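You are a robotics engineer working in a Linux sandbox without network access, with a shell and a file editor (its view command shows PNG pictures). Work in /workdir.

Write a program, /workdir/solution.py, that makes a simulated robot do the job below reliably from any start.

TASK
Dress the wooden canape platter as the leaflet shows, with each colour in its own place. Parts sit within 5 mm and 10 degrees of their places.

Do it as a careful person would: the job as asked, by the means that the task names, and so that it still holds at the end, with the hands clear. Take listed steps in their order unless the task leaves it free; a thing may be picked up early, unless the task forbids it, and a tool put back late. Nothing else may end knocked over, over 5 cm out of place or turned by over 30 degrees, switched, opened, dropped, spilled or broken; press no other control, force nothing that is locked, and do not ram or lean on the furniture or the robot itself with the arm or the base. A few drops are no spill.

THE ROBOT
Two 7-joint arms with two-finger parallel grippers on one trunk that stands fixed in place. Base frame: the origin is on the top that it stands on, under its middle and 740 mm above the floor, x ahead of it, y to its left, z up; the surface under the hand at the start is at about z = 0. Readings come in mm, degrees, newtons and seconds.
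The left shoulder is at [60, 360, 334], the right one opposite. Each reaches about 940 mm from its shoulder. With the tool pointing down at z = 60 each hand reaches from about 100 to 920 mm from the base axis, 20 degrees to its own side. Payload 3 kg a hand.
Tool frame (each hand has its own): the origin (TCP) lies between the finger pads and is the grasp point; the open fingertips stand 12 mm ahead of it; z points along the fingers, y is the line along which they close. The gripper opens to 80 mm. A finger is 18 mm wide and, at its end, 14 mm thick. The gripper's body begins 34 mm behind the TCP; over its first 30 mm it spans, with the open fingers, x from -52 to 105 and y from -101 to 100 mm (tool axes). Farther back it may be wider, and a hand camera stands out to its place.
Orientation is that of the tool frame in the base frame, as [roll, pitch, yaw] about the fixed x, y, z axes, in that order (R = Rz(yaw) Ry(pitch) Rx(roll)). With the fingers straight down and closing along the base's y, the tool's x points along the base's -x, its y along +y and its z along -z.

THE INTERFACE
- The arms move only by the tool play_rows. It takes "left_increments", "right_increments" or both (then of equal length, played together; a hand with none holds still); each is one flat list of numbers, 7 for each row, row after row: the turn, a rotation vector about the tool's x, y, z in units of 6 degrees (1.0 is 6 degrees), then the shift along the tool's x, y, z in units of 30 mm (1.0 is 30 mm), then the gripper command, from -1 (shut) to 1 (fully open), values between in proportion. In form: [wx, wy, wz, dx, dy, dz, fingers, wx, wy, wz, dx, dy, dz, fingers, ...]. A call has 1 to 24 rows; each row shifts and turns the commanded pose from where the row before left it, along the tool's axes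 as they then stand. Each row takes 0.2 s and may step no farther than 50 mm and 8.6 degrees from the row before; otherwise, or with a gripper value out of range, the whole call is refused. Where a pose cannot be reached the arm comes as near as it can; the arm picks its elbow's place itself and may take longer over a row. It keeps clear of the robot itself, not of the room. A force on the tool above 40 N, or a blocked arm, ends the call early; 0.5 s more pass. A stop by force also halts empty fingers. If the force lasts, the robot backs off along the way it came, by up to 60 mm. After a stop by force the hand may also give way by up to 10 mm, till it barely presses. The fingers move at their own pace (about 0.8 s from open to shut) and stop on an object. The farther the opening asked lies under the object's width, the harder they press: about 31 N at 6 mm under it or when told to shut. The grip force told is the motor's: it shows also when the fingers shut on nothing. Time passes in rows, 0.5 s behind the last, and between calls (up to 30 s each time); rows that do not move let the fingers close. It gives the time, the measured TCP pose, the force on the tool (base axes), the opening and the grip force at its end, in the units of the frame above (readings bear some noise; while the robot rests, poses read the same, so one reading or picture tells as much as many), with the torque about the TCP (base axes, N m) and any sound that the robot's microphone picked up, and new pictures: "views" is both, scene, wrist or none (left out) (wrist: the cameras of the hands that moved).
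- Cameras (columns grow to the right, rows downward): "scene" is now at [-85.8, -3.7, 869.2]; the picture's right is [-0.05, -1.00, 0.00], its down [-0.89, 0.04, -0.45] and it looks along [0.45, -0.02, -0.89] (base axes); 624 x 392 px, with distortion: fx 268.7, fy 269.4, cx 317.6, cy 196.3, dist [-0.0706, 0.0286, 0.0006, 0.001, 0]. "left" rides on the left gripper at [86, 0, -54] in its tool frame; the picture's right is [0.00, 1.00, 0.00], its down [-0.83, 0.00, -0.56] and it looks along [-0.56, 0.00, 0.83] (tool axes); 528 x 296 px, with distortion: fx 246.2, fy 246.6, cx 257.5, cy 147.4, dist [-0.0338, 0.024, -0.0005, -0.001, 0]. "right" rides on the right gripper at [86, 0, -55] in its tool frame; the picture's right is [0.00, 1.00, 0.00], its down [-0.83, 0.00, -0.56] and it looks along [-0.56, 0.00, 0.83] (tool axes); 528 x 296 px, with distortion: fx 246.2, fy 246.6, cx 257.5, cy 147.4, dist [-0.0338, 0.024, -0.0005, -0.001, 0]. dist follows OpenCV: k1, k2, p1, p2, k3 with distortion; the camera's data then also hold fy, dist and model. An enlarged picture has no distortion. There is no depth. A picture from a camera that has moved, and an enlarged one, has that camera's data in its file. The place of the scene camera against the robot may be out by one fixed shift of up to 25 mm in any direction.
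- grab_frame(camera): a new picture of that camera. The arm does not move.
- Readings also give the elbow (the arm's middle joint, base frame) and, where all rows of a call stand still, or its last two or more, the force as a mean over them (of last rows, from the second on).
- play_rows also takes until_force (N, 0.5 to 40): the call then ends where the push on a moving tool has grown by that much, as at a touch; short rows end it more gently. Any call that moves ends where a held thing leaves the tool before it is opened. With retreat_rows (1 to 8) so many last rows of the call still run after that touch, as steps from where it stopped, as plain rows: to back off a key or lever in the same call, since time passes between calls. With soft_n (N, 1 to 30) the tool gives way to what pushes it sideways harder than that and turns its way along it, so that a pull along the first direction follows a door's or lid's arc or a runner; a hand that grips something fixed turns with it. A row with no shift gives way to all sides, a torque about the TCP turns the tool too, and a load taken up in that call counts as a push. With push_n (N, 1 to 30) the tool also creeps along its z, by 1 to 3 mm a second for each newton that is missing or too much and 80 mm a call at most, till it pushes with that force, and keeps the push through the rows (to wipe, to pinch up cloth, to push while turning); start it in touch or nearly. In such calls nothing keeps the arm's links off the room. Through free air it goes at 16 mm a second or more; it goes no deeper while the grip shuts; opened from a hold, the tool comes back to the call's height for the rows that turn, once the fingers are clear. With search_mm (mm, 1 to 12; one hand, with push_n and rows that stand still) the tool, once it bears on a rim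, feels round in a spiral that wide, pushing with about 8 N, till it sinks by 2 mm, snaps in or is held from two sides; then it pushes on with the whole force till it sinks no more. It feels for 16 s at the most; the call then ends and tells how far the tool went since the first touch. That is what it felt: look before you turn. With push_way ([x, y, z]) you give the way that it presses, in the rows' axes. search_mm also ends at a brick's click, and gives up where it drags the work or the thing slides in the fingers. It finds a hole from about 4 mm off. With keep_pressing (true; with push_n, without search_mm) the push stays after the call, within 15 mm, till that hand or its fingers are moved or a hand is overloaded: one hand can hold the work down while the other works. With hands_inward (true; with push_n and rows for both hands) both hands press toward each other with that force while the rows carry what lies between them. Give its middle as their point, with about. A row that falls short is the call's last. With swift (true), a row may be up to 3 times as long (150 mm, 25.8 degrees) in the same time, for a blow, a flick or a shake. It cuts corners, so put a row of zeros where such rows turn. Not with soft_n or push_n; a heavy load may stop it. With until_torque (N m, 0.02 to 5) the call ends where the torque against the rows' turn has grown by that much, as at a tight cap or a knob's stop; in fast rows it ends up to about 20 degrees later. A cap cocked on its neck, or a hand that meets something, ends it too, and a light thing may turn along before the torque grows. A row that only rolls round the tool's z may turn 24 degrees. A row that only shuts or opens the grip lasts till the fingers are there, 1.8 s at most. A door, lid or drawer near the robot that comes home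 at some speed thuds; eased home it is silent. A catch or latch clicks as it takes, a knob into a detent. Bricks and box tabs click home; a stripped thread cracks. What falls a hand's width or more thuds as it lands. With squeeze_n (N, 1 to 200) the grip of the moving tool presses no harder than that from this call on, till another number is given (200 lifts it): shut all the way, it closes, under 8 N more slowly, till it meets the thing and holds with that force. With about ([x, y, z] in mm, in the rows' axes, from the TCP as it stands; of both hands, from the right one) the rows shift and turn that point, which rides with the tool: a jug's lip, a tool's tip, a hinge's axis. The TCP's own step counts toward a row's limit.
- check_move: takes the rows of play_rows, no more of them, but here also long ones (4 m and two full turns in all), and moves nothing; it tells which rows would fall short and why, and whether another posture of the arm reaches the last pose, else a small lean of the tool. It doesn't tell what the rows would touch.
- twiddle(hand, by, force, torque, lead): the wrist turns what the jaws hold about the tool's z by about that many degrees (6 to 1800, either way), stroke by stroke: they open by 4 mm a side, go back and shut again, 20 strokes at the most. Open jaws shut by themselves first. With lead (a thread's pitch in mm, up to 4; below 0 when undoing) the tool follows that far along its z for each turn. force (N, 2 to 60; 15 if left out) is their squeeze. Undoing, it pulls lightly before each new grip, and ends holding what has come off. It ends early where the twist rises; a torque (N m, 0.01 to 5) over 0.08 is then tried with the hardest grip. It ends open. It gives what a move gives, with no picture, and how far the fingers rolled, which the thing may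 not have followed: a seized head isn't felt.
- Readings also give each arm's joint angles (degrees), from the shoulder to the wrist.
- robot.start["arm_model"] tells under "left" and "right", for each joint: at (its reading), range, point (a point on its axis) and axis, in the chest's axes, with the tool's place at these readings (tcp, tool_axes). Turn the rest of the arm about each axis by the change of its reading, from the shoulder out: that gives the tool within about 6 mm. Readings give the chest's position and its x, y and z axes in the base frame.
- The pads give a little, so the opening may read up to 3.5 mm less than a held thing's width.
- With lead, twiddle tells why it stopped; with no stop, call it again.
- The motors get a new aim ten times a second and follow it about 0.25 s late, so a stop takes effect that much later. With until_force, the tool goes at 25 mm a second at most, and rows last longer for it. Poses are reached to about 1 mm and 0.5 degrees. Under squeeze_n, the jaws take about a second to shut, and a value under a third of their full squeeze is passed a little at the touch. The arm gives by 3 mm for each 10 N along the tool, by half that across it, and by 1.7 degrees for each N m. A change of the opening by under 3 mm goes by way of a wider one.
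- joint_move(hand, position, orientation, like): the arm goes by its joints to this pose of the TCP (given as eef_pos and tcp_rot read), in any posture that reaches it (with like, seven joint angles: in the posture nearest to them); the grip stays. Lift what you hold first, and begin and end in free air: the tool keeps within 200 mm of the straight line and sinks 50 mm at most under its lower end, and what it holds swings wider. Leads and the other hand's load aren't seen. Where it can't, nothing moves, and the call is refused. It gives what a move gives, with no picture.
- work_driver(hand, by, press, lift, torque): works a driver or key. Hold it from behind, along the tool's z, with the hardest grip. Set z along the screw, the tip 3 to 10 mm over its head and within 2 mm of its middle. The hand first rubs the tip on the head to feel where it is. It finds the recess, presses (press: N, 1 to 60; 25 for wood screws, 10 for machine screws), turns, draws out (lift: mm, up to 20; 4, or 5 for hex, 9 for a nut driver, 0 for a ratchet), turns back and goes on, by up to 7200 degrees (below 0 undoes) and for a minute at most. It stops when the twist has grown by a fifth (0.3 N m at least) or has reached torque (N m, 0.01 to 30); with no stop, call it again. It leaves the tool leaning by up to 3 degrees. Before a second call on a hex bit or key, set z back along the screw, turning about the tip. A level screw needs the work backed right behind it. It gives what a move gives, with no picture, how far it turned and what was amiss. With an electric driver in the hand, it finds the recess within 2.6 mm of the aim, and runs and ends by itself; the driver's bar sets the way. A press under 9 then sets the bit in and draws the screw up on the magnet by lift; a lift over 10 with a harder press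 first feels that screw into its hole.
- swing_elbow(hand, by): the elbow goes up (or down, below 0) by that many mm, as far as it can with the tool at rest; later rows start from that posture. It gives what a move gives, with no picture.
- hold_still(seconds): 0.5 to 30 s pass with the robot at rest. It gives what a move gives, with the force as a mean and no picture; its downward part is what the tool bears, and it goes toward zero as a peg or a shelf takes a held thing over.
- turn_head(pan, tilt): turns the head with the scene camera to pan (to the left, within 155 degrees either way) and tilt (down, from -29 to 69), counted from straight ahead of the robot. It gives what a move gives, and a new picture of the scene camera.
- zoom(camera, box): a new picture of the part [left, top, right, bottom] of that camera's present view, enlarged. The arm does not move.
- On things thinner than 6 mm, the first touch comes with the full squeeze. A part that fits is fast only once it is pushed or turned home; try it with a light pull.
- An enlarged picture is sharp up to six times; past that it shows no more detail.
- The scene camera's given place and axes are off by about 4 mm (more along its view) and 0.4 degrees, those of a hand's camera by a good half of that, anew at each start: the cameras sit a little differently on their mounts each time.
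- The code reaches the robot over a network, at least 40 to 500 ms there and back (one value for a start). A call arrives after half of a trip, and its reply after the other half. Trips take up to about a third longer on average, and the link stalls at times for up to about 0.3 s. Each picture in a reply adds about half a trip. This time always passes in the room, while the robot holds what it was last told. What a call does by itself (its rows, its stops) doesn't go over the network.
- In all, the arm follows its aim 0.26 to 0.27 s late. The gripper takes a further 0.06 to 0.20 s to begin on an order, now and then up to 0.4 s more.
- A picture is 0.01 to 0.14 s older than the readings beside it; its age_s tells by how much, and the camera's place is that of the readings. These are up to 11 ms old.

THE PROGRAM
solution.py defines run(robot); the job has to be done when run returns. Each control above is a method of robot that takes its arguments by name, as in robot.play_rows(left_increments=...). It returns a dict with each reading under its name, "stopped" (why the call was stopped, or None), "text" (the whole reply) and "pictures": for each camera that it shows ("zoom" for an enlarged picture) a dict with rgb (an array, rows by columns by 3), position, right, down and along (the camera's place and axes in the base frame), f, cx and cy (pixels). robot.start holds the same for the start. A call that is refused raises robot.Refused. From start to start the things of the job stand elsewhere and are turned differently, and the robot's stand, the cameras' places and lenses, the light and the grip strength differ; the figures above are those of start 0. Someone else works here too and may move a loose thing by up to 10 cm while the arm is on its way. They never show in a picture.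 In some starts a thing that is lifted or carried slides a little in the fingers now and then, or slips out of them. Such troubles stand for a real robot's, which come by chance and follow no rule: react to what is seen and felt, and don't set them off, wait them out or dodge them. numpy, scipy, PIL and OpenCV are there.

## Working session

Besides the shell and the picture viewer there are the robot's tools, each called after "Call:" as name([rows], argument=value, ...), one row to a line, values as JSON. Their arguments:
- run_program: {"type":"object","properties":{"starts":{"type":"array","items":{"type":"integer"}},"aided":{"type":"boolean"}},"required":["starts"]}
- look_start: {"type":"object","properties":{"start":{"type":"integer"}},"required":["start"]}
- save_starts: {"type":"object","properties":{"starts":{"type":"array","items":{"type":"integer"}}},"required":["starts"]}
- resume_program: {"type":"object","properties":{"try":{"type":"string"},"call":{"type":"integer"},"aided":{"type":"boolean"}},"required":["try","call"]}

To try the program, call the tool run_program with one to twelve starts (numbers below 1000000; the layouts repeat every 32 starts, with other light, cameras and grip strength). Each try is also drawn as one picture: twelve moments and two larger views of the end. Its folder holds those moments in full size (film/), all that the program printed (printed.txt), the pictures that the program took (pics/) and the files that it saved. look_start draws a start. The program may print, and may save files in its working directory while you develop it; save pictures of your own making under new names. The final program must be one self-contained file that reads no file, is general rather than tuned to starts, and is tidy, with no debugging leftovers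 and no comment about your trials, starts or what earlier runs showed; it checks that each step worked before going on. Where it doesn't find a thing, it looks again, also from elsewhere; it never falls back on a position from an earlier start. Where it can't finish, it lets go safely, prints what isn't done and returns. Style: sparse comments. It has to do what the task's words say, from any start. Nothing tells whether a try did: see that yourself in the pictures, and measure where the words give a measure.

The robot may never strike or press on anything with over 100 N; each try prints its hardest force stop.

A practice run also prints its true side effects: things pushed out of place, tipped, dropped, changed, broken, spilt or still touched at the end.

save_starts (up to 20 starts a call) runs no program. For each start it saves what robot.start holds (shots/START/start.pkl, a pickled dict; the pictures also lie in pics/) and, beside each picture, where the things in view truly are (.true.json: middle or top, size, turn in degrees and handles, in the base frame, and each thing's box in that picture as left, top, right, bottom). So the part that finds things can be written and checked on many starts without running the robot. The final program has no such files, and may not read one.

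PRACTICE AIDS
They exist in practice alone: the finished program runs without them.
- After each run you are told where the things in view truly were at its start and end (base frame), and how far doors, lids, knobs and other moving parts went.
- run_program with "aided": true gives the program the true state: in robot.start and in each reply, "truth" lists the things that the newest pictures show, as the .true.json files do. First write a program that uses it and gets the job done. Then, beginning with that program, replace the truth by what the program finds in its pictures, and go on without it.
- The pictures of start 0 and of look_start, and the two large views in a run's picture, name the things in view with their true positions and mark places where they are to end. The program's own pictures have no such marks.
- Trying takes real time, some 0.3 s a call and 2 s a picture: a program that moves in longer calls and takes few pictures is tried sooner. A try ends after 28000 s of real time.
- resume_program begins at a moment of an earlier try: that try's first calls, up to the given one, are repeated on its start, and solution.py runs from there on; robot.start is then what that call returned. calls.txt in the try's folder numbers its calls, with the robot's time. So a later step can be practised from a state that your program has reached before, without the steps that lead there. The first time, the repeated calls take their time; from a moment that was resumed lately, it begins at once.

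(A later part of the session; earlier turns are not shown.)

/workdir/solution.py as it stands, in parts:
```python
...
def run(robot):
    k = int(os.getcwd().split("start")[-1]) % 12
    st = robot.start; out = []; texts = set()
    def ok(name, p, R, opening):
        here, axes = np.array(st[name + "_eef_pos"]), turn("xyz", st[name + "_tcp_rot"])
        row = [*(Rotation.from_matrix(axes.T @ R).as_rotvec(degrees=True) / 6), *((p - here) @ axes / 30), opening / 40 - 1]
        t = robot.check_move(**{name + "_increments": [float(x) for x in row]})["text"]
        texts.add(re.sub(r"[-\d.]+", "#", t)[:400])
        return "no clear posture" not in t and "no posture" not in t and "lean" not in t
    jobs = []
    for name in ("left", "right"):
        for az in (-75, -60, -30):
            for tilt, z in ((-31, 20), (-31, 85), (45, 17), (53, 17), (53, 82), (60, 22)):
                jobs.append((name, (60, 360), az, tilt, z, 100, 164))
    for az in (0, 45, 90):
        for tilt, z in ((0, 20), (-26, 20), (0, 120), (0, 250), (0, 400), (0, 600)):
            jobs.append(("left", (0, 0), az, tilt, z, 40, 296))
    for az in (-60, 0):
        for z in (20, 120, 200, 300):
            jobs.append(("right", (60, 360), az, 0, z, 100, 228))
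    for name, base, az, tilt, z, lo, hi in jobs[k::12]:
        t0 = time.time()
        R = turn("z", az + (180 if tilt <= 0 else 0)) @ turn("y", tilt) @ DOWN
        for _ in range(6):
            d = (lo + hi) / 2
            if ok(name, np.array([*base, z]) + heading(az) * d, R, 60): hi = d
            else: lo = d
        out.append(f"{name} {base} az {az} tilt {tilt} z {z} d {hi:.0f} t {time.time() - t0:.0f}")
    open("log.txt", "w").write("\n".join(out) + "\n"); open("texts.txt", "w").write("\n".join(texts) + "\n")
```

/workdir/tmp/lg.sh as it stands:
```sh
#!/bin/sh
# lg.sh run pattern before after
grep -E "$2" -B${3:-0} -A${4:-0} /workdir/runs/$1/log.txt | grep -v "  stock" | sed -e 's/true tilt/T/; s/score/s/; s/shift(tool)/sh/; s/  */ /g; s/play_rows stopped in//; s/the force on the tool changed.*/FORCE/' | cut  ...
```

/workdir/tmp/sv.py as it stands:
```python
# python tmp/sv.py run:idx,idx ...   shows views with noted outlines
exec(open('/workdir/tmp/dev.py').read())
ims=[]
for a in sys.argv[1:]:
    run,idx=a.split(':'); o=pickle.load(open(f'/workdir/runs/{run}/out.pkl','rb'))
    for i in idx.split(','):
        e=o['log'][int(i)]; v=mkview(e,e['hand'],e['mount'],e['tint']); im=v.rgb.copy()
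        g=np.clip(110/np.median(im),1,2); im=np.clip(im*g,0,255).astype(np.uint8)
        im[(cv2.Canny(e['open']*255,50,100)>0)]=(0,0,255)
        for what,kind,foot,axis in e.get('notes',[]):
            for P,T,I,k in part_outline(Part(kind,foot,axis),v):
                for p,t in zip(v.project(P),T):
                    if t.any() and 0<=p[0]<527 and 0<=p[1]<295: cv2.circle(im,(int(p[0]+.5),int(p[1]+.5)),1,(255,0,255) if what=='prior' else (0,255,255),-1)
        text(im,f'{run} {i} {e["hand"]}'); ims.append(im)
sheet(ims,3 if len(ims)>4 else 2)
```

Call:
run_program(starts=[0,1,2,3,4,5,6,7,8,9,10,11], aided=true)

```text
start 0: the program ran to its end; ended at 4 s after 36 calls; force stops 0; side effects: none; picture: runs/015_start0/film.png
truly, at the start (base frame, mm): canape platter middle [390.0, 0.0, 24.0], turned -90.0 degrees; tart shell middle [372.0, 266.0, 12.0], turned 42.0 degrees; beetroot cup middle [129.0, -42.0, 11.0], turned 10.0 degrees; mozzarella pearl middle [103.0, -222.0, 11.0], turned -133.0 degrees; salmon cone middle [368.0, 410.0, 11.0], turned 97.0 degrees; tart shell middle [269.0, 2.0, 8.0], turned -27.0 degrees; cucumber cup middle [266.0, -79.0, 11.0], turned -154.0 degrees; cherry tomato middle [219.0, -397.0, 11.0], turned -155.0 degrees; avocado cone middle [454.0, 354.0, 11.0], turned 75.0 degrees; tart shell middle [619.0, 315.0, 8.0], turned -90.0 degrees; beetroot cup middle [472.0, -261.0, 15.0], turned 165.0 degrees; mozzarella pearl middle [182.0, -188.0, 11.0], turned 2.0 degrees; avocado cone middle [208.0, 103.0, 11.0], turned -89.0 degrees; tart shell middle [509.0, 138.0, 8.0], turned -20.0 degrees; cucumber cup middle [500.0, -71.0, 11.0], turned -124.0 degrees; cherry tomato middle [215.0, -299.0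, 11.0], turned 99.0 degrees
truly, at the end (base frame, mm): canape platter middle [390.0, 0.0, 24.0], turned -90.0 degrees; tart shell middle [372.0, 266.0, 12.0], turned 42.0 degrees; beetroot cup middle [129.0, -42.0, 11.0], turned 10.0 degrees; mozzarella pearl middle [103.0, -222.0, 11.0], turned -133.0 degrees; salmon cone middle [368.0, 410.0, 11.0], turned 97.0 degrees; tart shell middle [269.0, 2.0, 8.0], turned -27.0 degrees; cucumber cup middle [266.0, -79.0, 11.0], turned -154.0 degrees; cherry tomato middle [219.0, -397.0, 11.0], turned -155.0 degrees; avocado cone middle [454.0, 354.0, 11.0], turned 75.0 degrees; tart shell middle [619.0, 315.0, 8.0], turned -90.0 degrees; beetroot cup middle [472.0, -261.0, 15.0], turned 165.0 degrees; mozzarella pearl middle [182.0, -188.0, 11.0], turned 2.0 degrees; avocado cone middle [208.0, 103.0, 11.0], turned -89.0 degrees; tart shell middle [509.0, 138.0, 8.0], turned -20.0 degrees; cucumber cup middle [500.0, -71.0, 11.0], turned -124.0 degrees; cherry tomato middle [215.0, -299.0, 11.0], turned 99.0 degrees

start 1: the program ran to its end; ended at 2 s after 36 calls; force stops 0; side effects: none; picture: runs/015_start1/film.png
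truly, at the start (base frame, mm): canape platter middle [390.0, 0.0, 24.0], turned -90.0 degrees; tart shell middle [255.0, 93.0, 8.0], turned 141.0 degrees; beetroot cup middle [221.0, -60.0, 11.0], turned 83.0 degrees; mozzarella pearl middle [118.0, -205.0, 11.0], turned 178.0 degrees; salmon cone middle [528.0, 75.0, 11.0], turned -168.0 degrees; tart shell middle [349.0, 304.0, 12.0], turned -56.0 degrees; cucumber cup middle [373.0, -385.0, 11.0], turned -6.0 degrees; cherry tomato middle [287.0, -115.0, 11.0], turned 42.0 degrees; avocado cone middle [526.0, 370.0, 11.0], turned -24.0 degrees; tart shell middle [98.0, 198.0, 8.0], turned 86.0 degrees; beetroot cup middle [192.0, -182.0, 11.0], turned -173.0 degrees; mozzarella pearl middle [488.0, -372.0, 11.0], turned -154.0 degrees; avocado cone middle [511.0, -27.0, 11.0], turned -27.0 degrees; tart shell middle [335.0, 393.0, 8.0], turned 34.0 degrees; cucumber cup middle [376.0, -232.0, 15.0], turned -173.0 degrees; cherry tomato middle [658.0, -226.0, 11.0], turned 72.0 degrees
truly, at the end (base frame, mm): canape platter middle [390.0, 0.0, 24.0], turned -90.0 degrees; tart shell middle [255.0, 93.0, 8.0], turned 141.0 degrees; beetroot cup middle [221.0, -60.0, 11.0], turned 83.0 degrees; mozzarella pearl middle [118.0, -205.0, 11.0], turned 178.0 degrees; salmon cone middle [528.0, 75.0, 11.0], turned -168.0 degrees; tart shell middle [349.0, 304.0, 12.0], turned -56.0 degrees; cucumber cup middle [373.0, -385.0, 11.0], turned -6.0 degrees; cherry tomato middle [287.0, -115.0, 11.0], turned 42.0 degrees; avocado cone middle [526.0, 370.0, 11.0], turned -24.0 degrees; tart shell middle [98.0, 198.0, 8.0], turned 86.0 degrees; beetroot cup middle [192.0, -182.0, 11.0], turned -173.0 degrees; mozzarella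 pearl middle [488.0, -372.0, 11.0], turned -154.0 degrees; avocado cone middle [511.0, -27.0, 11.0], turned -27.0 degrees; tart shell middle [335.0, 393.0, 8.0], turned 34.0 degrees; cucumber cup middle [376.0, -232.0, 15.0], turned -173.0 degrees; cherry tomato middle [658.0, -226.0, 11.0], turned 72.0 degrees

start 2: the program ran to its end; ended at 7 s after 30 calls; force stops 0; side effects: none; picture: runs/015_start2/film.png
truly, at the start (base frame, mm): canape platter middle [390.0, -100.0, 24.0], turned -90.0 degrees; tart shell middle [326.0, 145.0, 12.0], turned -34.0 degrees; beetroot cup middle [580.0, -372.0, 11.0], turned 58.0 degrees; mozzarella pearl middle [175.0, -177.0, 11.0], turned 156.0 degrees; salmon cone middle [505.0, 47.0, 11.0], turned 90.0 degrees; tart shell middle [166.0, -70.0, 8.0], turned 113.0 degrees; cucumber cup middle [492.0, -508.0, 11.0], turned -53.0 degrees; cherry tomato middle [509.0, -103.0, 11.0], turned -2.0 degrees; avocado cone middle [365.0, 318.0, 11.0], turned -23.0 degrees; tart shell middle [614.0, 182.0, 8.0], turned 171.0 degrees; beetroot cup middle [258.0, -106.0, 11.0], turned -17.0 degrees; mozzarella pearl middle [300.0, -495.0, 11.0], turned 33.0 degrees; avocado cone middle [505.0, -45.0, 11.0], turned 95.0 degrees; tart shell middle [511.0, 267.0, 8.0], turned 93.0 degrees; cucumber cup middle [529.0, -183.0, 11.0], turned -131.0 degrees; cherry tomato middle [545.0, -234.0, 11.0], turned -95.0 degrees
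truly, at the end (base frame, mm): canape platter middle [390.0, -100.0, 24.0], turned -90.0 degrees; tart shell middle [326.0, 145.0, 12.0], turned -34.0 degrees; beetroot cup middle [580.0, -372.0, 11.0], turned 58.0 degrees; mozzarella pearl middle [175.0, -177.0, 11.0], turned 156.0 degrees; salmon cone middle [505.0, 47.0, 11.0], turned 90.0 degrees; tart shell middle [166.0, -70.0, 8.0], turned 113.0 degrees; cucumber cup middle [492.0, -508.0, 11.0], turned -53.0 degrees; cherry tomato middle [509.0, -103.0, 11.0], turned -2.0 degrees; avocado cone middle [365.0, 318.0, 11.0], turned -23.0 degrees; tart shell middle [614.0, 182.0, 8.0], turned 171.0 degrees; beetroot cup middle [258.0, -106.0, 11.0], turned -17.0 degrees; mozzarella pearl middle [300.0, -495.0, 11.0], turned 33.0 degrees; avocado cone middle [505.0, -45.0, 11.0], turned 95.0 degrees; tart shell middle [511.0, 267.0, 8.0], turned 93.0 degrees; cucumber cup middle [529.0, -183.0, 11.0], turned -131.0 degrees; cherry tomato middle [545.0, -234.0, 11.0], turned -95.0 degrees

start 3: the program ran to its end; ended at 9 s after 30 calls; force stops 0; side effects: none; picture: runs/015_start3/film.png
truly, at the start (base frame, mm): canape platter middle [390.0, 50.0, 24.0], turned -90.0 degrees; tart shell middle [414.0, 452.0, 8.0], turned -90.0 degrees; beetroot cup middle [165.0, 11.0, 11.0], turned 123.0 degrees; mozzarella pearl middle [212.0, -67.0, 11.0], turned 106.0 degrees; salmon cone middle [612.0, 326.0, 11.0], turned 10.0 degrees; tart shell middle [121.0, 118.0, 8.0], turned 1.0 degrees; cucumber cup middle [454.0, -364.0, 11.0], turned 100.0 degrees; cherry tomato middle [222.0, -337.0, 11.0], turned 7.0 degrees; avocado cone middle [277.0, 158.0, 11.0], turned -116.0 degrees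; tart shell middle [357.0, 363.0, 12.0], turned 124.0 degrees; beetroot cup middle [285.0, 58.0, 11.0], turned 103.0 degrees; mozzarella pearl middle [385.0, -363.0, 11.0], turned -76.0 degrees; avocado cone middle [507.0, 414.0, 11.0], turned 56.0 degrees; tart shell middle [212.0, 81.0, 8.0], turned 79.0 degrees; cucumber cup middle [280.0, -90.0, 11.0], turned 23.0 degrees; cherry tomato middle [228.0, 20.0, 11.0], turned 36.0 degrees
truly, at the end (base frame, mm): canape platter middle [390.0, 50.0, 24.0], turned -90.0 degrees; tart shell middle [414.0, 452.0, 8.0], turned -90.0 degrees; beetroot cup middle [165.0, 11.0, 11.0], turned 123.0 degrees; mozzarella pearl middle [212.0, -67.0, 11.0], turned 106.0 degrees; salmon cone middle [612.0, 326.0, 11.0], turned 10.0 degrees; tart shell middle [121.0, 118.0, 8.0], turned 1.0 degrees; cucumber cup middle [454.0, -364.0, 11.0], turned 100.0 degrees; cherry tomato middle [222.0, -337.0, 11.0], turned 7.0 degrees; avocado cone middle [277.0, 158.0, 11.0], turned -116.0 degrees; tart shell middle [357.0, 363.0, 12.0], turned 124.0 degrees; beetroot cup middle [285.0, 58.0, 11.0], turned 103.0 degrees; mozzarella pearl middle [385.0, -363.0, 11.0], turned -76.0 degrees; avocado cone middle [507.0, 414.0, 11.0], turned 56.0 degrees; tart shell middle [212.0, 81.0, 8.0], turned 79.0 degrees; cucumber cup middle [280.0, -90.0, 11.0], turned 23.0 degrees; cherry tomato middle [228.0, 20.0, 11.0], turned 36.0 degrees

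start 4: the program ran to its end; ended at 4 s after 30 calls; force stops 0; side effects: none; picture: runs/015_start4/film.png
truly, at the start (base frame, mm): canape platter middle [348.0, 28.0, 24.0], turned -176.0 degrees; tart shell middle [343.0, 393.0, 8.0], turned 69.0 degrees; beetroot cup middle [376.0, -353.0, 11.0], turned -41.0 degrees; mozzarella pearl middle [217.0, -196.0, 11.0], turned -5.0 degrees; salmon cone middle [144.0, 84.0, 11.0], turned -40.0 degrees; tart shell middle [185.0, 261.0, 8.0], turned 84.0 degrees; cucumber cup middle [378.0, -263.0, 15.0], turned -106.0 degrees; cherry tomato middle [133.0, -77.0, 11.0], turned -149.0 degrees; avocado cone middle [613.0, 363.0, 11.0], turned -77.0 degrees; tart shell middle [264.0, 435.0, 8.0], turned -166.0 degrees; beetroot cup middle [452.0, -271.0, 15.0], turned -10.0 degrees; mozzarella pearl middle [436.0, -93.0, 11.0], turned -39.0 degrees; avocado cone middle [453.0, 358.0, 11.0], turned -61.0 degrees; tart shell middle [351.0, 268.0, 12.0], turned -45.0 degrees; cucumber cup middle [246.0, -115.0, 11.0], turned 23.0 degrees; cherry tomato middle [410.0, -435.0, 11.0], turned 147.0 degrees
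truly, at the end (base frame, mm): canape platter middle [348.0, 28.0, 24.0], turned -176.0 degrees; tart shell middle [343.0, 393.0, 8.0], turned 69.0 degrees; beetroot cup middle [376.0, -353.0, 11.0], turned -41.0 degrees; mozzarella pearl middle [217.0, -196.0, 11.0], turned -5.0 degrees; salmon cone middle [144.0, 84.0, 11.0], turned -40.0 degrees; tart shell middle [185.0, 261.0, 8.0], turned 84.0 degrees; cucumber cup middle [378.0, -263.0, 15.0], turned -106.0 degrees; cherry tomato middle [133.0, -77.0, 11.0], turned -149.0 degrees; avocado cone middle [613.0, 363.0, 11.0], turned -77.0 degrees; tart shell middle [264.0, 435.0, 8.0], turned -166.0 degrees; beetroot cup middle [452.0, -271.0, 15.0], turned -10.0 degrees; mozzarella pearl middle [436.0, -93.0, 11.0], turned -39.0 degrees; avocado cone middle [453.0, 358.0, 11.0], turned -61.0 degrees; tart shell middle [351.0, 268.0, 12.0], turned -45.0 degrees; cucumber cup middle [246.0, -115.0, 11.0], turned 23.0 degrees; cherry tomato middle [410.0, -435.0, 11.0], turned 147.0 degrees

start 5: the program ran to its end; ended at 8 s after 30 calls; force stops 0; side effects: none; picture: runs/015_start5/film.png
truly, at the start (base frame, mm): canape platter middle [390.0, 0.0, 24.0], turned -90.0 degrees; tart shell middle [420.0, 404.0, 8.0], turned -97.0 degrees; beetroot cup middle [476.0, -292.0, 15.0], turned 133.0 degrees; mozzarella pearl middle [501.0, -21.0, 11.0], turned 80.0 degrees; salmon cone middle [506.0, 352.0, 11.0], turned -177.0 degrees; tart shell middle [153.0, 143.0, 8.0], turned -110.0 degrees; cucumber cup middle [194.0, -265.0, 11.0], turned 165.0 degrees; cherry tomato middle [172.0, -16.0, 11.0], turned -32.0 degrees; avocado cone middle [623.0, 268.0, 11.0], turned 147.0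 degrees; tart shell middle [118.0, 252.0, 8.0], turned -96.0 degrees; beetroot cup middle [379.0, -420.0, 11.0], turned 134.0 degrees; mozzarella pearl middle [528.0, -66.0, 11.0], turned -18.0 degrees; avocado cone middle [537.0, 150.0, 11.0], turned -61.0 degrees; tart shell middle [271.0, 12.0, 8.0], turned 153.0 degrees; cucumber cup middle [525.0, 49.0, 11.0], turned 59.0 degrees; cherry tomato middle [249.0, -134.0, 11.0], turned 10.0 degrees
truly, at the end (base frame, mm): canape platter middle [390.0, 0.0, 24.0], turned -90.0 degrees; tart shell middle [420.0, 404.0, 8.0], turned -97.0 degrees; beetroot cup middle [476.0, -292.0, 15.0], turned 133.0 degrees; mozzarella pearl middle [501.0, -21.0, 11.0], turned 80.0 degrees; salmon cone middle [506.0, 352.0, 11.0], turned -177.0 degrees; tart shell middle [153.0, 143.0, 8.0], turned -110.0 degrees; cucumber cup middle [194.0, -265.0, 11.0], turned 165.0 degrees; cherry tomato middle [172.0, -16.0, 11.0], turned -32.0 degrees; avocado cone middle [623.0, 268.0, 11.0], turned 147.0 degrees; tart shell middle [118.0, 252.0, 8.0], turned -96.0 degrees; beetroot cup middle [379.0, -420.0, 11.0], turned 134.0 degrees; mozzarella pearl middle [528.0, -66.0, 11.0], turned -18.0 degrees; avocado cone middle [537.0, 150.0, 11.0], turned -61.0 degrees; tart shell middle [271.0, 12.0, 8.0], turned 153.0 degrees; cucumber cup middle [525.0, 49.0, 11.0], turned 59.0 degrees; cherry tomato middle [249.0, -134.0, 11.0], turned 10.0 degrees

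start 6: the program ran to its end; ended at 12 s after 30 calls; force stops 0; side effects: none; picture: runs/015_start6/film.png
truly, at the start (base frame, mm): canape platter middle [354.0, -350.0, 24.0], turned -92.0 degrees; tart shell middle [321.0, -97.0, 12.0], turned 68.0 degrees; beetroot cup middle [464.0, -357.0, 11.0], turned 20.0 degrees; salmon cone middle [665.0, -56.0, 11.0], turned -127.0 degrees; tart shell middle [227.0, -72.0, 12.0], turned 86.0 degrees; cherry tomato middle [479.0, -420.0, 11.0], turned 176.0 degrees; avocado cone middle [176.0, 101.0, 11.0], turned 23.0 degrees; tart shell middle [373.0, 42.0, 8.0], turned 4.0 degrees; beetroot cup middle [464.0, -280.0, 11.0], turned 174.0 degrees; mozzarella pearl middle [630.0, -599.0, 11.0], turned -106.0 degrees; avocado cone middle [493.0, 23.0, 11.0], turned 15.0 degrees; tart shell middle [184.0, -231.0, 8.0], turned -158.0 degrees; cucumber cup middle [309.0, -751.0, 11.0], turned 93.0 degrees; cherry tomato middle [513.0, -635.0, 11.0], turned 56.0 degrees; salmon cone middle [21.0, -166.0, 11.0], turned 12.0 degrees; cone stand middle [445.0, -100.0, 15.0], turned -90.0 degrees
truly, at the end (base frame, mm): canape platter middle [354.0, -350.0, 24.0], turned -92.0 degrees; tart shell middle [321.0, -97.0, 12.0], turned 68.0 degrees; beetroot cup middle [464.0, -357.0, 11.0], turned 20.0 degrees; salmon cone middle [665.0, -56.0, 11.0], turned -127.0 degrees; tart shell middle [227.0, -72.0, 12.0], turned 86.0 degrees; cherry tomato middle [479.0, -420.0, 11.0], turned 176.0 degrees; avocado cone middle [176.0, 101.0, 11.0], turned 23.0 degrees; tart shell middle [373.0, 42.0, 8.0], turned 4.0 degrees; beetroot cup middle [464.0, -280.0, 11.0], turned 174.0 degrees; mozzarella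 pearl middle [630.0, -599.0, 11.0], turned -106.0 degrees; avocado cone middle [493.0, 23.0, 11.0], turned 15.0 degrees; tart shell middle [184.0, -231.0, 8.0], turned -158.0 degrees; cucumber cup middle [309.0, -751.0, 11.0], turned 93.0 degrees; cherry tomato middle [513.0, -635.0, 11.0], turned 56.0 degrees; salmon cone middle [21.0, -166.0, 11.0], turned 12.0 degrees; cone stand middle [445.0, -100.0, 15.0], turned -90.0 degrees

start 7: the program ran to its end; ended at 14 s after 30 calls; force stops 0; side effects: none; picture: runs/015_start7/film.png
truly, at the start (base frame, mm): canape platter middle [368.0, -78.0, 24.0], turned 150.0 degrees; tart shell middle [493.0, 318.0, 8.0], turned 145.0 degrees; beetroot cup middle [450.0, -256.0, 15.0], turned -11.0 degrees; mozzarella pearl middle [382.0, -470.0, 11.0], turned -20.0 degrees; salmon cone middle [387.0, 105.0, 11.0], turned -67.0 degrees; tart shell middle [321.0, 178.0, 12.0], turned 105.0 degrees; cucumber cup middle [495.0, -439.0, 11.0], turned -119.0 degrees; avocado cone middle [590.0, 276.0, 11.0], turned -158.0 degrees; tart shell middle [235.0, 306.0, 12.0], turned -45.0 degrees; beetroot cup middle [619.0, -289.0, 11.0], turned -145.0 degrees; mozzarella pearl middle [404.0, -416.0, 11.0], turned 126.0 degrees; avocado cone middle [468.0, 113.0, 11.0], turned -52.0 degrees; tart shell middle [321.0, 292.0, 12.0], turned 145.0 degrees; cucumber cup middle [143.0, -232.0, 11.0], turned 134.0 degrees; cherry tomato middle [480.0, -340.0, 15.0], turned 90.0 degrees; salmon cone middle [463.0, 168.0, 49.0], turned 90.0 degrees
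truly, at the end (base frame, mm): canape platter middle [368.0, -78.0, 24.0], turned 150.0 degrees; tart shell middle [493.0, 318.0, 8.0], turned 145.0 degrees; beetroot cup middle [450.0, -256.0, 15.0], turned -11.0 degrees; mozzarella pearl middle [382.0, -470.0, 11.0], turned -20.0 degrees; salmon cone middle [387.0, 105.0, 11.0], turned -67.0 degrees; tart shell middle [321.0, 178.0, 12.0], turned 105.0 degrees; cucumber cup middle [495.0, -439.0, 11.0], turned -119.0 degrees; avocado cone middle [590.0, 276.0, 11.0], turned -158.0 degrees; tart shell middle [235.0, 306.0, 12.0], turned -45.0 degrees; beetroot cup middle [619.0, -289.0, 11.0], turned -145.0 degrees; mozzarella pearl middle [404.0, -416.0, 11.0], turned 126.0 degrees; avocado cone middle [468.0, 113.0, 11.0], turned -52.0 degrees; tart shell middle [321.0, 292.0, 12.0], turned 145.0 degrees; cucumber cup middle [143.0, -232.0, 11.0], turned 134.0 degrees; cherry tomato middle [480.0, -340.0, 15.0], turned 90.0 degrees; salmon cone middle [463.0, 168.0, 49.0], turned 90.0 degrees

start 8: the program ran to its end; ended at 5 s after 30 calls; force stops 0; side effects: none; picture: runs/015_start8/film.png
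truly, at the start (base frame, mm): canape platter middle [370.0, -106.0, 24.0], turned -179.0 degrees; tart shell middle [151.0, 174.0, 8.0], turned -49.0 degrees; beetroot cup middle [383.0, -484.0, 11.0], turned 81.0 degrees; mozzarella pearl middle [366.0, -230.0, 11.0], turned -31.0 degrees; salmon cone middle [580.0, 236.0, 11.0], turned -112.0 degrees; tart shell middle [138.0, 81.0, 8.0], turned 144.0 degrees; cucumber cup middle [117.0, -233.0, 11.0], turned -125.0 degrees; cherry tomato middle [420.0, -390.0, 15.0], turned 90.0 degrees; avocado cone middle [421.0, 304.0, 11.0], turned -50.0 degrees; tart shell middle [289.0, 144.0, 12.0], turned 111.0 degrees; beetroot cup middle [565.0, -449.0, 11.0], turned -37.0 degrees; mozzarella pearl middle [435.0, -501.0, 11.0], turned -29.0 degrees; avocado cone middle [277.0, 44.0, 15.0], turned -31.0 degrees; tart shell middle [616.0, 121.0, 8.0], turned 2.0 degrees; cherry tomato middle [519.0, -209.0, 11.0], turned -110.0 degrees; salmon cone middle [481.0, -1.0, 11.0], turned -25.0 degrees
truly, at the end (base frame, mm): canape platter middle [370.0, -106.0, 24.0], turned -179.0 degrees; tart shell middle [151.0, 174.0, 8.0], turned -49.0 degrees; beetroot cup middle [383.0, -484.0, 11.0], turned 81.0 degrees; mozzarella pearl middle [366.0, -230.0, 11.0], turned -31.0 degrees; salmon cone middle [580.0, 236.0, 11.0], turned -112.0 degrees; tart shell middle [138.0, 81.0, 8.0], turned 144.0 degrees; cucumber cup middle [117.0, -233.0, 11.0], turned -125.0 degrees; cherry tomato middle [420.0, -390.0, 15.0], turned 90.0 degrees; avocado cone middle [421.0, 304.0, 11.0], turned -50.0 degrees; tart shell middle [289.0, 144.0, 12.0], turned 111.0 degrees; beetroot cup middle [565.0, -449.0, 11.0], turned -37.0 degrees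; mozzarella pearl middle [435.0, -501.0, 11.0], turned -29.0 degrees; avocado cone middle [277.0, 44.0, 15.0], turned -31.0 degrees; tart shell middle [616.0, 121.0, 8.0], turned 2.0 degrees; cherry tomato middle [519.0, -209.0, 11.0], turned -110.0 degrees; salmon cone middle [481.0, -1.0, 11.0], turned -25.0 degrees

start 9: the program ran to its end; ended at 2 s after 30 calls; force stops 0; side effects: none; picture: runs/015_start9/film.png
truly, at the start (base frame, mm): canape platter middle [399.0, -100.0, 24.0], turned -88.0 degrees; tart shell middle [361.0, 222.0, 12.0], turned -20.0 degrees; beetroot cup middle [270.0, -508.0, 11.0], turned -91.0 degrees; mozzarella pearl middle [203.0, -53.0, 11.0], turned -171.0 degrees; salmon cone middle [278.0, -38.0, 11.0], turned 170.0 degrees; tart shell middle [277.0, 133.0, 12.0], turned 107.0 degrees; cucumber cup middle [527.0, -206.0, 11.0], turned -10.0 degrees; cherry tomato middle [193.0, -158.0, 11.0], turned -178.0 degrees; avocado cone middle [538.0, 54.0, 11.0], turned 177.0 degrees; tart shell middle [133.0, 213.0, 8.0], turned -69.0 degrees; beetroot cup middle [543.0, -477.0, 11.0], turned 73.0 degrees; mozzarella pearl middle [632.0, -421.0, 11.0], turned -45.0 degrees; avocado cone middle [601.0, 269.0, 11.0], turned 165.0 degrees; tart shell middle [357.0, 133.0, 12.0], turned 141.0 degrees; cucumber cup middle [375.0, -339.0, 15.0], turned 175.0 degrees; cherry tomato middle [643.0, -356.0, 11.0], turned 147.0 degrees
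truly, at the end (base frame, mm): canape platter middle [399.0, -100.0, 24.0], turned -88.0 degrees; tart shell middle [361.0, 222.0, 12.0], turned -20.0 degrees; beetroot cup middle [270.0, -508.0, 11.0], turned -91.0 degrees; mozzarella pearl middle [203.0, -53.0, 11.0], turned -171.0 degrees; salmon cone middle [278.0, -38.0, 11.0], turned 170.0 degrees; tart shell middle [277.0, 133.0, 12.0], turned 107.0 degrees; cucumber cup middle [527.0, -206.0, 11.0], turned -10.0 degrees; cherry tomato middle [193.0, -158.0, 11.0], turned -178.0 degrees; avocado cone middle [538.0, 54.0, 11.0], turned 177.0 degrees; tart shell middle [133.0, 213.0, 8.0], turned -69.0 degrees; beetroot cup middle [543.0, -477.0, 11.0], turned 73.0 degrees; mozzarella pearl middle [632.0, -421.0, 11.0], turned -45.0 degrees; avocado cone middle [601.0, 269.0, 11.0], turned 165.0 degrees; tart shell middle [357.0, 133.0, 12.0], turned 141.0 degrees; cucumber cup middle [375.0, -339.0, 15.0], turned 175.0 degrees; cherry tomato middle [643.0, -356.0, 11.0], turned 147.0 degrees

start 10: the program ran to its end; ended at 2 s after 30 calls; force stops 0; side effects: none; picture: runs/015_start10/film.png
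truly, at the start (base frame, mm): canape platter middle [386.0, 7.0, 24.0], turned -90.0 degrees; tart shell middle [247.0, 95.0, 8.0], turned -123.0 degrees; beetroot cup middle [283.0, -307.0, 15.0], turned 41.0 degrees; mozzarella pearl middle [372.0, -431.0, 11.0], turned -28.0 degrees; salmon cone middle [648.0, 280.0, 11.0], turned 134.0 degrees; tart shell middle [149.0, 215.0, 8.0], turned 29.0 degrees; cucumber cup middle [253.0, -104.0, 11.0], turned -98.0 degrees; cherry tomato middle [185.0, -202.0, 11.0], turned 15.0 degrees; avocado cone middle [550.0, 382.0, 11.0], turned 163.0 degrees; tart shell middle [437.0, 373.0, 8.0], turned -2.0 degrees; beetroot cup middle [239.0, 4.0, 11.0], turned -158.0 degrees; mozzarella pearl middle [368.0, -374.0, 11.0], turned 23.0 degrees; avocado cone middle [547.0, 180.0, 11.0], turned -46.0 degrees; tart shell middle [515.0, 67.0, 8.0], turned -98.0 degrees; cucumber cup middle [335.0, -203.0, 15.0], turned 40.0 degrees; cherry tomato middle [458.0, -415.0, 11.0], turned 82.0 degrees
truly, at the end (base frame, mm): canape platter middle [386.0, 7.0, 24.0], turned -90.0 degrees; tart shell middle [247.0, 95.0, 8.0], turned -123.0 degrees; beetroot cup middle [283.0, -307.0, 15.0], turned 41.0 degrees; mozzarella pearl middle [372.0, -431.0, 11.0], turned -28.0 degrees; salmon cone middle [648.0, 280.0, 11.0], turned 134.0 degrees; tart shell middle [149.0, 215.0, 8.0], turned 29.0 degrees; cucumber cup middle [253.0, -104.0, 11.0], turned -98.0 degrees; cherry tomato middle [185.0, -202.0, 11.0], turned 15.0 degrees; avocado cone middle [550.0, 382.0, 11.0], turned 163.0 degrees; tart shell middle [437.0, 373.0, 8.0], turned -2.0 degrees; beetroot cup middle [239.0, 4.0, 11.0], turned -158.0 degrees; mozzarella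 pearl middle [368.0, -374.0, 11.0], turned 23.0 degrees; avocado cone middle [547.0, 180.0, 11.0], turned -46.0 degrees; tart shell middle [515.0, 67.0, 8.0], turned -98.0 degrees; cucumber cup middle [335.0, -203.0, 15.0], turned 40.0 degrees; cherry tomato middle [458.0, -415.0, 11.0], turned 82.0 degrees

start 11: the program ran to its end; ended at 3 s after 30 calls; force stops 0; side effects: none; picture: runs/015_start11/film.png
truly, at the start (base frame, mm): canape platter middle [381.0, 10.0, 24.0], turned -87.0 degrees; tart shell middle [255.0, 326.0, 12.0], turned 113.0 degrees; beetroot cup middle [510.0, -113.0, 11.0], turned -95.0 degrees; mozzarella pearl middle [180.0, -254.0, 11.0], turned -35.0 degrees; salmon cone middle [471.0, 359.0, 11.0], turned -91.0 degrees; tart shell middle [351.0, 336.0, 12.0], turned -12.0 degrees; cucumber cup middle [216.0, 11.0, 11.0], turned 169.0 degrees; cherry tomato middle [190.0, -131.0, 11.0], turned 96.0 degrees; avocado cone middle [493.0, -14.0, 11.0], turned 129.0 degrees; tart shell middle [637.0, 274.0, 8.0], turned 139.0 degrees; beetroot cup middle [159.0, -55.0, 11.0], turned 96.0 degrees; mozzarella pearl middle [273.0, 21.0, 11.0], turned 103.0 degrees; avocado cone middle [359.0, 409.0, 11.0], turned 57.0 degrees; tart shell middle [235.0, 110.0, 8.0], turned 133.0 degrees; cucumber cup middle [359.0, -313.0, 15.0], turned 173.0 degrees; cherry tomato middle [509.0, -64.0, 11.0], turned -55.0 degrees
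truly, at the end (base frame, mm): canape platter middle [381.0, 10.0, 24.0], turned -87.0 degrees; tart shell middle [255.0, 326.0, 12.0], turned 113.0 degrees; beetroot cup middle [510.0, -113.0, 11.0], turned -95.0 degrees; mozzarella pearl middle [180.0, -254.0, 11.0], turned -35.0 degrees; salmon cone middle [471.0, 359.0, 11.0], turned -91.0 degrees; tart shell middle [351.0, 336.0, 12.0], turned -12.0 degrees; cucumber cup middle [216.0, 11.0, 11.0], turned 169.0 degrees; cherry tomato middle [190.0, -131.0, 11.0], turned 96.0 degrees; avocado cone middle [493.0, -14.0, 11.0], turned 129.0 degrees; tart shell middle [637.0, 274.0, 8.0], turned 139.0 degrees; beetroot cup middle [159.0, -55.0, 11.0], turned 96.0 degrees; mozzarella pearl middle [273.0, 21.0, 11.0], turned 103.0 degrees; avocado cone middle [359.0, 409.0, 11.0], turned 57.0 degrees; tart shell middle [235.0, 110.0, 8.0], turned 133.0 degrees; cucumber cup middle [359.0, -313.0, 15.0], turned 173.0 degrees; cherry tomato middle [509.0, -64.0, 11.0], turned -55.0 degrees
```

```bash
cd /workdir; cp tmp/dev_backup.py solution.py; cat runs/015*/texts.txt | sort -u | cut -c1-330; cat runs/015*/log.txt | sed 's/(60, 360)/B/; s/(0, 0)/O/; s/ t [0-9]*$//; s/tilt/t/' | sort -k2,2 -k6,6n -k8,8n -k1,1 -k4,4n | awk '{key=$2" t"$6" z"$8; a[key]=a[key]" "substr($1,1,1)$4":"$10; if(!(key in s)){s[key]=1; o[n++]=key}} END{for(i=0;i<n;i++)print o[i],a[o[i]]}'
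```

```text
every row is in reach
left hand would fall short: row # (row #: joint # at its end (# is at the shoulder); short by # mm and # degrees; another posture of the arm reaches the last pose)
left hand would fall short: row # (row #: joint # at its end (# is at the shoulder); short by # mm and # degrees; no clear posture reaches the last pose from here)
left hand would fall short: row # (row #: joint # at its end (# is at the shoulder); short by # mm and # degrees; no clear posture reaches the last pose from here; it does with the tool turned by [#, #, #] degrees about the base axes)
left hand would fall short: row # (row #: joint #, # at its end (# is at the shoulder); short by # mm and # degrees; another posture of the arm reaches the last pose)
left hand would fall short: row # (row #: joint #, # at its end (# is at the shoulder); short by # mm and # degrees; no clear posture reaches the last pose from here)
left hand would fall short: row # (row #: joint #, # at its end (# is at the shoulder); short by # mm and # degrees; no clear posture reaches the last pose from here; it does with the tool turned by [#, #, #] degrees about the base axes)
left hand would fall short: row # (row #: joint #, #, # at its end (# is at the shoulder); short by # mm and # degrees; no clear posture reaches the last pose from here; it does with the tool turned by [#, #, #] degrees about the base axes)
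left hand would fall short: row # (row #: the arm would meet the robot's body; short by # mm and # degrees; another posture of the arm reaches the last pose)
left hand would fall short: row # (row #: the arm would meet the robot's body; short by # mm and # degrees; no clear posture reaches the last pose from here)
left hand would fall short: row # (row #: the arm would meet the robot's body; short by # mm and # degrees; no clear posture reaches the last pose from here; it does with the tool turned by [#, #, #] degrees about the base axes)
right hand would fall short: row # (row #: joint #, # at its end (# is at the shoulder); short by # mm and # degrees; another posture of the arm reaches the last pose)
right hand would fall short: row # (row #: joint #, # at its end (# is at the shoulder); short by # mm and # degrees; no clear posture reaches the last pose from here; it does with the tool turned by [#, #, #] degrees about the base axes)
right hand would fall short: row # (row #: the arm would meet the other arm; short by # mm and # degrees; another posture of the arm reaches the last pose)
right hand would fall short: row # (row #: the arm would meet the other arm; short by # mm and # degrees; no clear posture reaches the last pose from here; it does with the tool turned by [#, #, #] degrees about the base axes)
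right hand would fall short: row # (row #: the arm would meet the robot's body; short by # mm and # degrees; another posture of the arm reaches the last pose)
right hand would fall short: row # (row #: the arm would meet the robot's body; short by # mm and # degrees; no clear posture reaches the last pose from here)
right hand would fall short: row # (row #: the arm would meet the robot's body; short by # mm and # degrees; no clear posture reaches the last pose from here; it does with the tool turned by [#, #, #] degrees about the base axes)
B t-31 z20  l-75:126 l-60:126 l-30:126 r-75:126 r-60:126 r-30:126
B t-31 z85  l-75:164 l-60:164 l-30:164 r-75:125 r-60:126 r-30:125
B t0 z20  r-60:158 r0:154
B t0 z120  r-60:158 r0:180
B t0 z200  r-60:156 r0:168
B t0 z300  r-60:204 r0:228
B t45 z17  l-75:135 l-60:137 l-30:135 r-75:137 r-60:137 r-30:138
B t53 z17  l-75:123 l-60:121 l-30:123 r-75:122 r-60:123 r-30:123
B t53 z82  l-75:110 l-60:110 l-30:110 r-75:112 r-60:110 r-30:112
B t60 z22  l-75:108 l-60:109 l-30:108 r-75:109 r-60:110 r-30:108
O t-26 z20  l0:64 l45:60 l90:296
O t0 z20  l0:88 l45:88 l90:296
O t0 z120  l0:60 l45:60 l90:76
O t0 z250  l0:44 l45:44 l90:296
O t0 z400  l0:44 l45:44 l90:44
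O t0 z600  l0:44 l45:44 l90:44
```

```bash
cd /workdir; grep -E "held|shut" runs/014_start23/log.txt | grep -A1 -E "shut" | grep held | sed -e 's/true tilt/T/; s/score/s/; s/shift(tool)/sh/; s/  */ /g; s/prior.*open/open/' | cut -c1-170 | tail -22;  tmp/lg.sh 014_start23 "plan avocado|lowered.* [0-9][0-9]\.[0-9]*\] True" | grep -v "^--" | head -24; python tmp/sv.py 014_start23:195,196,197,202,203,205,206,207,208
```

```text
[81s v10] held tart right [359.9 16.5 87. ] tilt 0.8 yaw 178.6 s 0.88 err [-0.1 -0.5 -1. ] T 0 yaw 126.0 | sh [ 0.2 0.1 -0.2] open 48.1
[123s v14] held tart right [350.7 -54.8 87.9] tilt 2.2 yaw -144.9 s 0.89 err [ 0.7 0.2 -1.1] T 0 yaw -3.0 | sh [ 0.2 0.1 -0.3] open 49.2
[170s v18] held tart right [ 344.9 -126.2 88.5] tilt 0.8 yaw -2.3 s 0.96 err [ 0.9 -0.2 0.5] T 0 yaw 71.0 | sh [ 1.2 0. -1.8] open 47.8
[225s v22] held tart right [ 338.4 -200.5 88.3] tilt 1.4 yaw -51.7 s 1.00 err [ 1.4 -0.5 -0.7] T 0 yaw 83.0 | sh [ 1.4 -0. -2.4] open 49.1
[275s v28] held beetroot right [359.8 16.8 95.7] tilt 0.1 yaw 9.3 s 1.00 err [-0.2 0.8 -0.3] T 0 yaw -180.0 | sh [-0.6 -0.1 -0.8] open 28.3
[313s v32] held cucumber right [351.7 -54.9 94.3] tilt 0.0 yaw -170.2 s 1.00 err [0.7 0.1 0.3] T 0 yaw 145.0 | sh [-0.5 -0.2 0.4] open 28.5
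[367s v36] held beetroot right [ 342.8 -126.3 96.4] tilt 1.1 yaw 15.7 s 0.95 err [-0.2 -0.3 0.4] T 0 yaw 115.0 | sh [ 0.6 -0.2 -1.5] open 28.3
[422s v40] held cucumber right [ 335.7 -198.3 95.2] tilt 0.4 yaw 70.1 s 0.82 err [-0.3 -0.3 0.2] T 0 yaw 1.0 | sh [-0.1 -0.2 -0.4] open 28.3
[489s v47] held mozzarella left [357.8 16.2 112.4] tilt 0.6 yaw 19.6 s 0.65 err [-2.2 -0.8 1.4] T 0 yaw 19.0 | sh [ 1.4 0.2 -0.5] open 22.0
[531s v51] held tomato left [350.7 -54.3 113. ] tilt 0.7 yaw -19.6 s 1.00 err [-0.3 0.7 0. ] T 1 yaw -162.0 | sh [ 1.1 -0.1 -1. ] open 21.4
[586s v55] held mozzarella right [ 342.9 -127.4 112.4] tilt 0.7 yaw -128.1 s 0.46 err [-1.1 -1.4 2.4] T 0 yaw -157.0 | sh [ 1.2 0. -0.4] open 21.5
[1964s v196] held salmon left [427.9 12.7 131.3] tilt 15.4 yaw 143.5 s 0.73 err [-239.1 -208.3 120.3] T 80 yaw -155.0 | sh [-3.5 0. 5.6] open 29.5
[2042s v200] held salmon left [433.7 7.8 132.9] tilt 1.5 yaw 106.0 s 0.76 err [ 1.7 -1.2 0.9] T 1 yaw -113.0 | sh [ 0. 0.1 -1.2] open 29.6
[2217s v206] held avocado right [423.1 -60. 129.5] tilt 1.8 yaw 40.1 s 0.68 err [-1.9 3. -0.5] T 5 yaw -123.0 | sh [-1. 0.3 4.7] open 30.0
[2310s v216] held avocado right [425.8 -63.8 132.7] tilt 1.8 yaw 144.0 s 0.81 err [ 1.8 -0.8 0.7] T 1 yaw -116.0 | sh [-0.1 -0.1 -1.4] open 30.0
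[4254s v389] held salmon left [ 410. -205.9 132.4] tilt 3.0 yaw -129.6 s 0.79 err [ -23. -214.9 65.4] T 0 yaw -112.0 | sh [ 0. -0.3 -0.9] open 28.9
[4344s v398] held salmon left [ 411.1 -206.3 133.2] tilt 3.2 yaw -157.7 s 0.73 err [ -21.9 -215.3 66.2] T 0 yaw -112.0 | sh [-0.4 0.3 -1.6] open 28.7
[2095s v202] plan avocado right [478.1 222.3 10.5] 20.8 True [ 46. -23. -86.] 52
[2172s v204] plan avocado right [342.3 297.5 13.3] 7.1 True [ 16. -26. -95.] 55
[2225s v208] lowered [-0.8 0.4 22.7] True
[2237s v210] lowered [ 0.1 0.5 22.1] True
[2249s v212] lowered [ 0.1 0.1 21.7] True
[2285s v214] plan avocado right [ 202.9 -116.5 11.8] 3.2 True [-34. -34. -88.] 55
[2357s v219] plan avocado right [478.9 223.7 10.6] 23.2 True [ 67. -20. -72.] 46
[2399s v220] lowered [-0.2 0.3 19.9] True
[2433s v221] plan avocado right [480.3 222.9 11.4] 22.8 True [ 25. -3. -97.] 55
[2475s v222] lowered [ 0.5 0.6 28.6] True
[2733s v248] plan avocado left [479. 222.9 10.5] 25.2 True [ -0. 2. -100.] 55
[2773s v249] lowered [ 0.6 0.1 26.2] True
[2996s v275] plan avocado left [478.9 223. 10.4] 24.7 True [ 20. -27. -94.] 46
[3038s v276] lowered [ 0.6 1.2 14.2] True
[3271s v303] plan avocado right [478.2 222.3 10.4] 25.0 True [ 46. -16. -87.] 46
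[3314s v304] lowered [-0.3 -0.5 26.5] True
[3619s v331] plan avocado right [478.1 221.8 10.2] 26.1 True [ 68. -12. -73.] 52
[3660s v332] lowered [ 0.2 0. 29.2] True
[3887s v358] plan avocado right [478.3 222.6 10.6] 33.3 True [ 46. -23. -86.] 52
[3931s v359] lowered [-0.4 0.4 11.9] True
[4166s v385] plan avocado right [478.5 222.3 10.5] 33.3 True [ 46. -23. -86.] 52
[4208s v386] lowered [ 0.4 -1.1 11.9] True
[4262s v391] lowered [-0.9 -0.2 26.1] True
[4281s v393] lowered [ 0.3 -0.9 24.7] True
```

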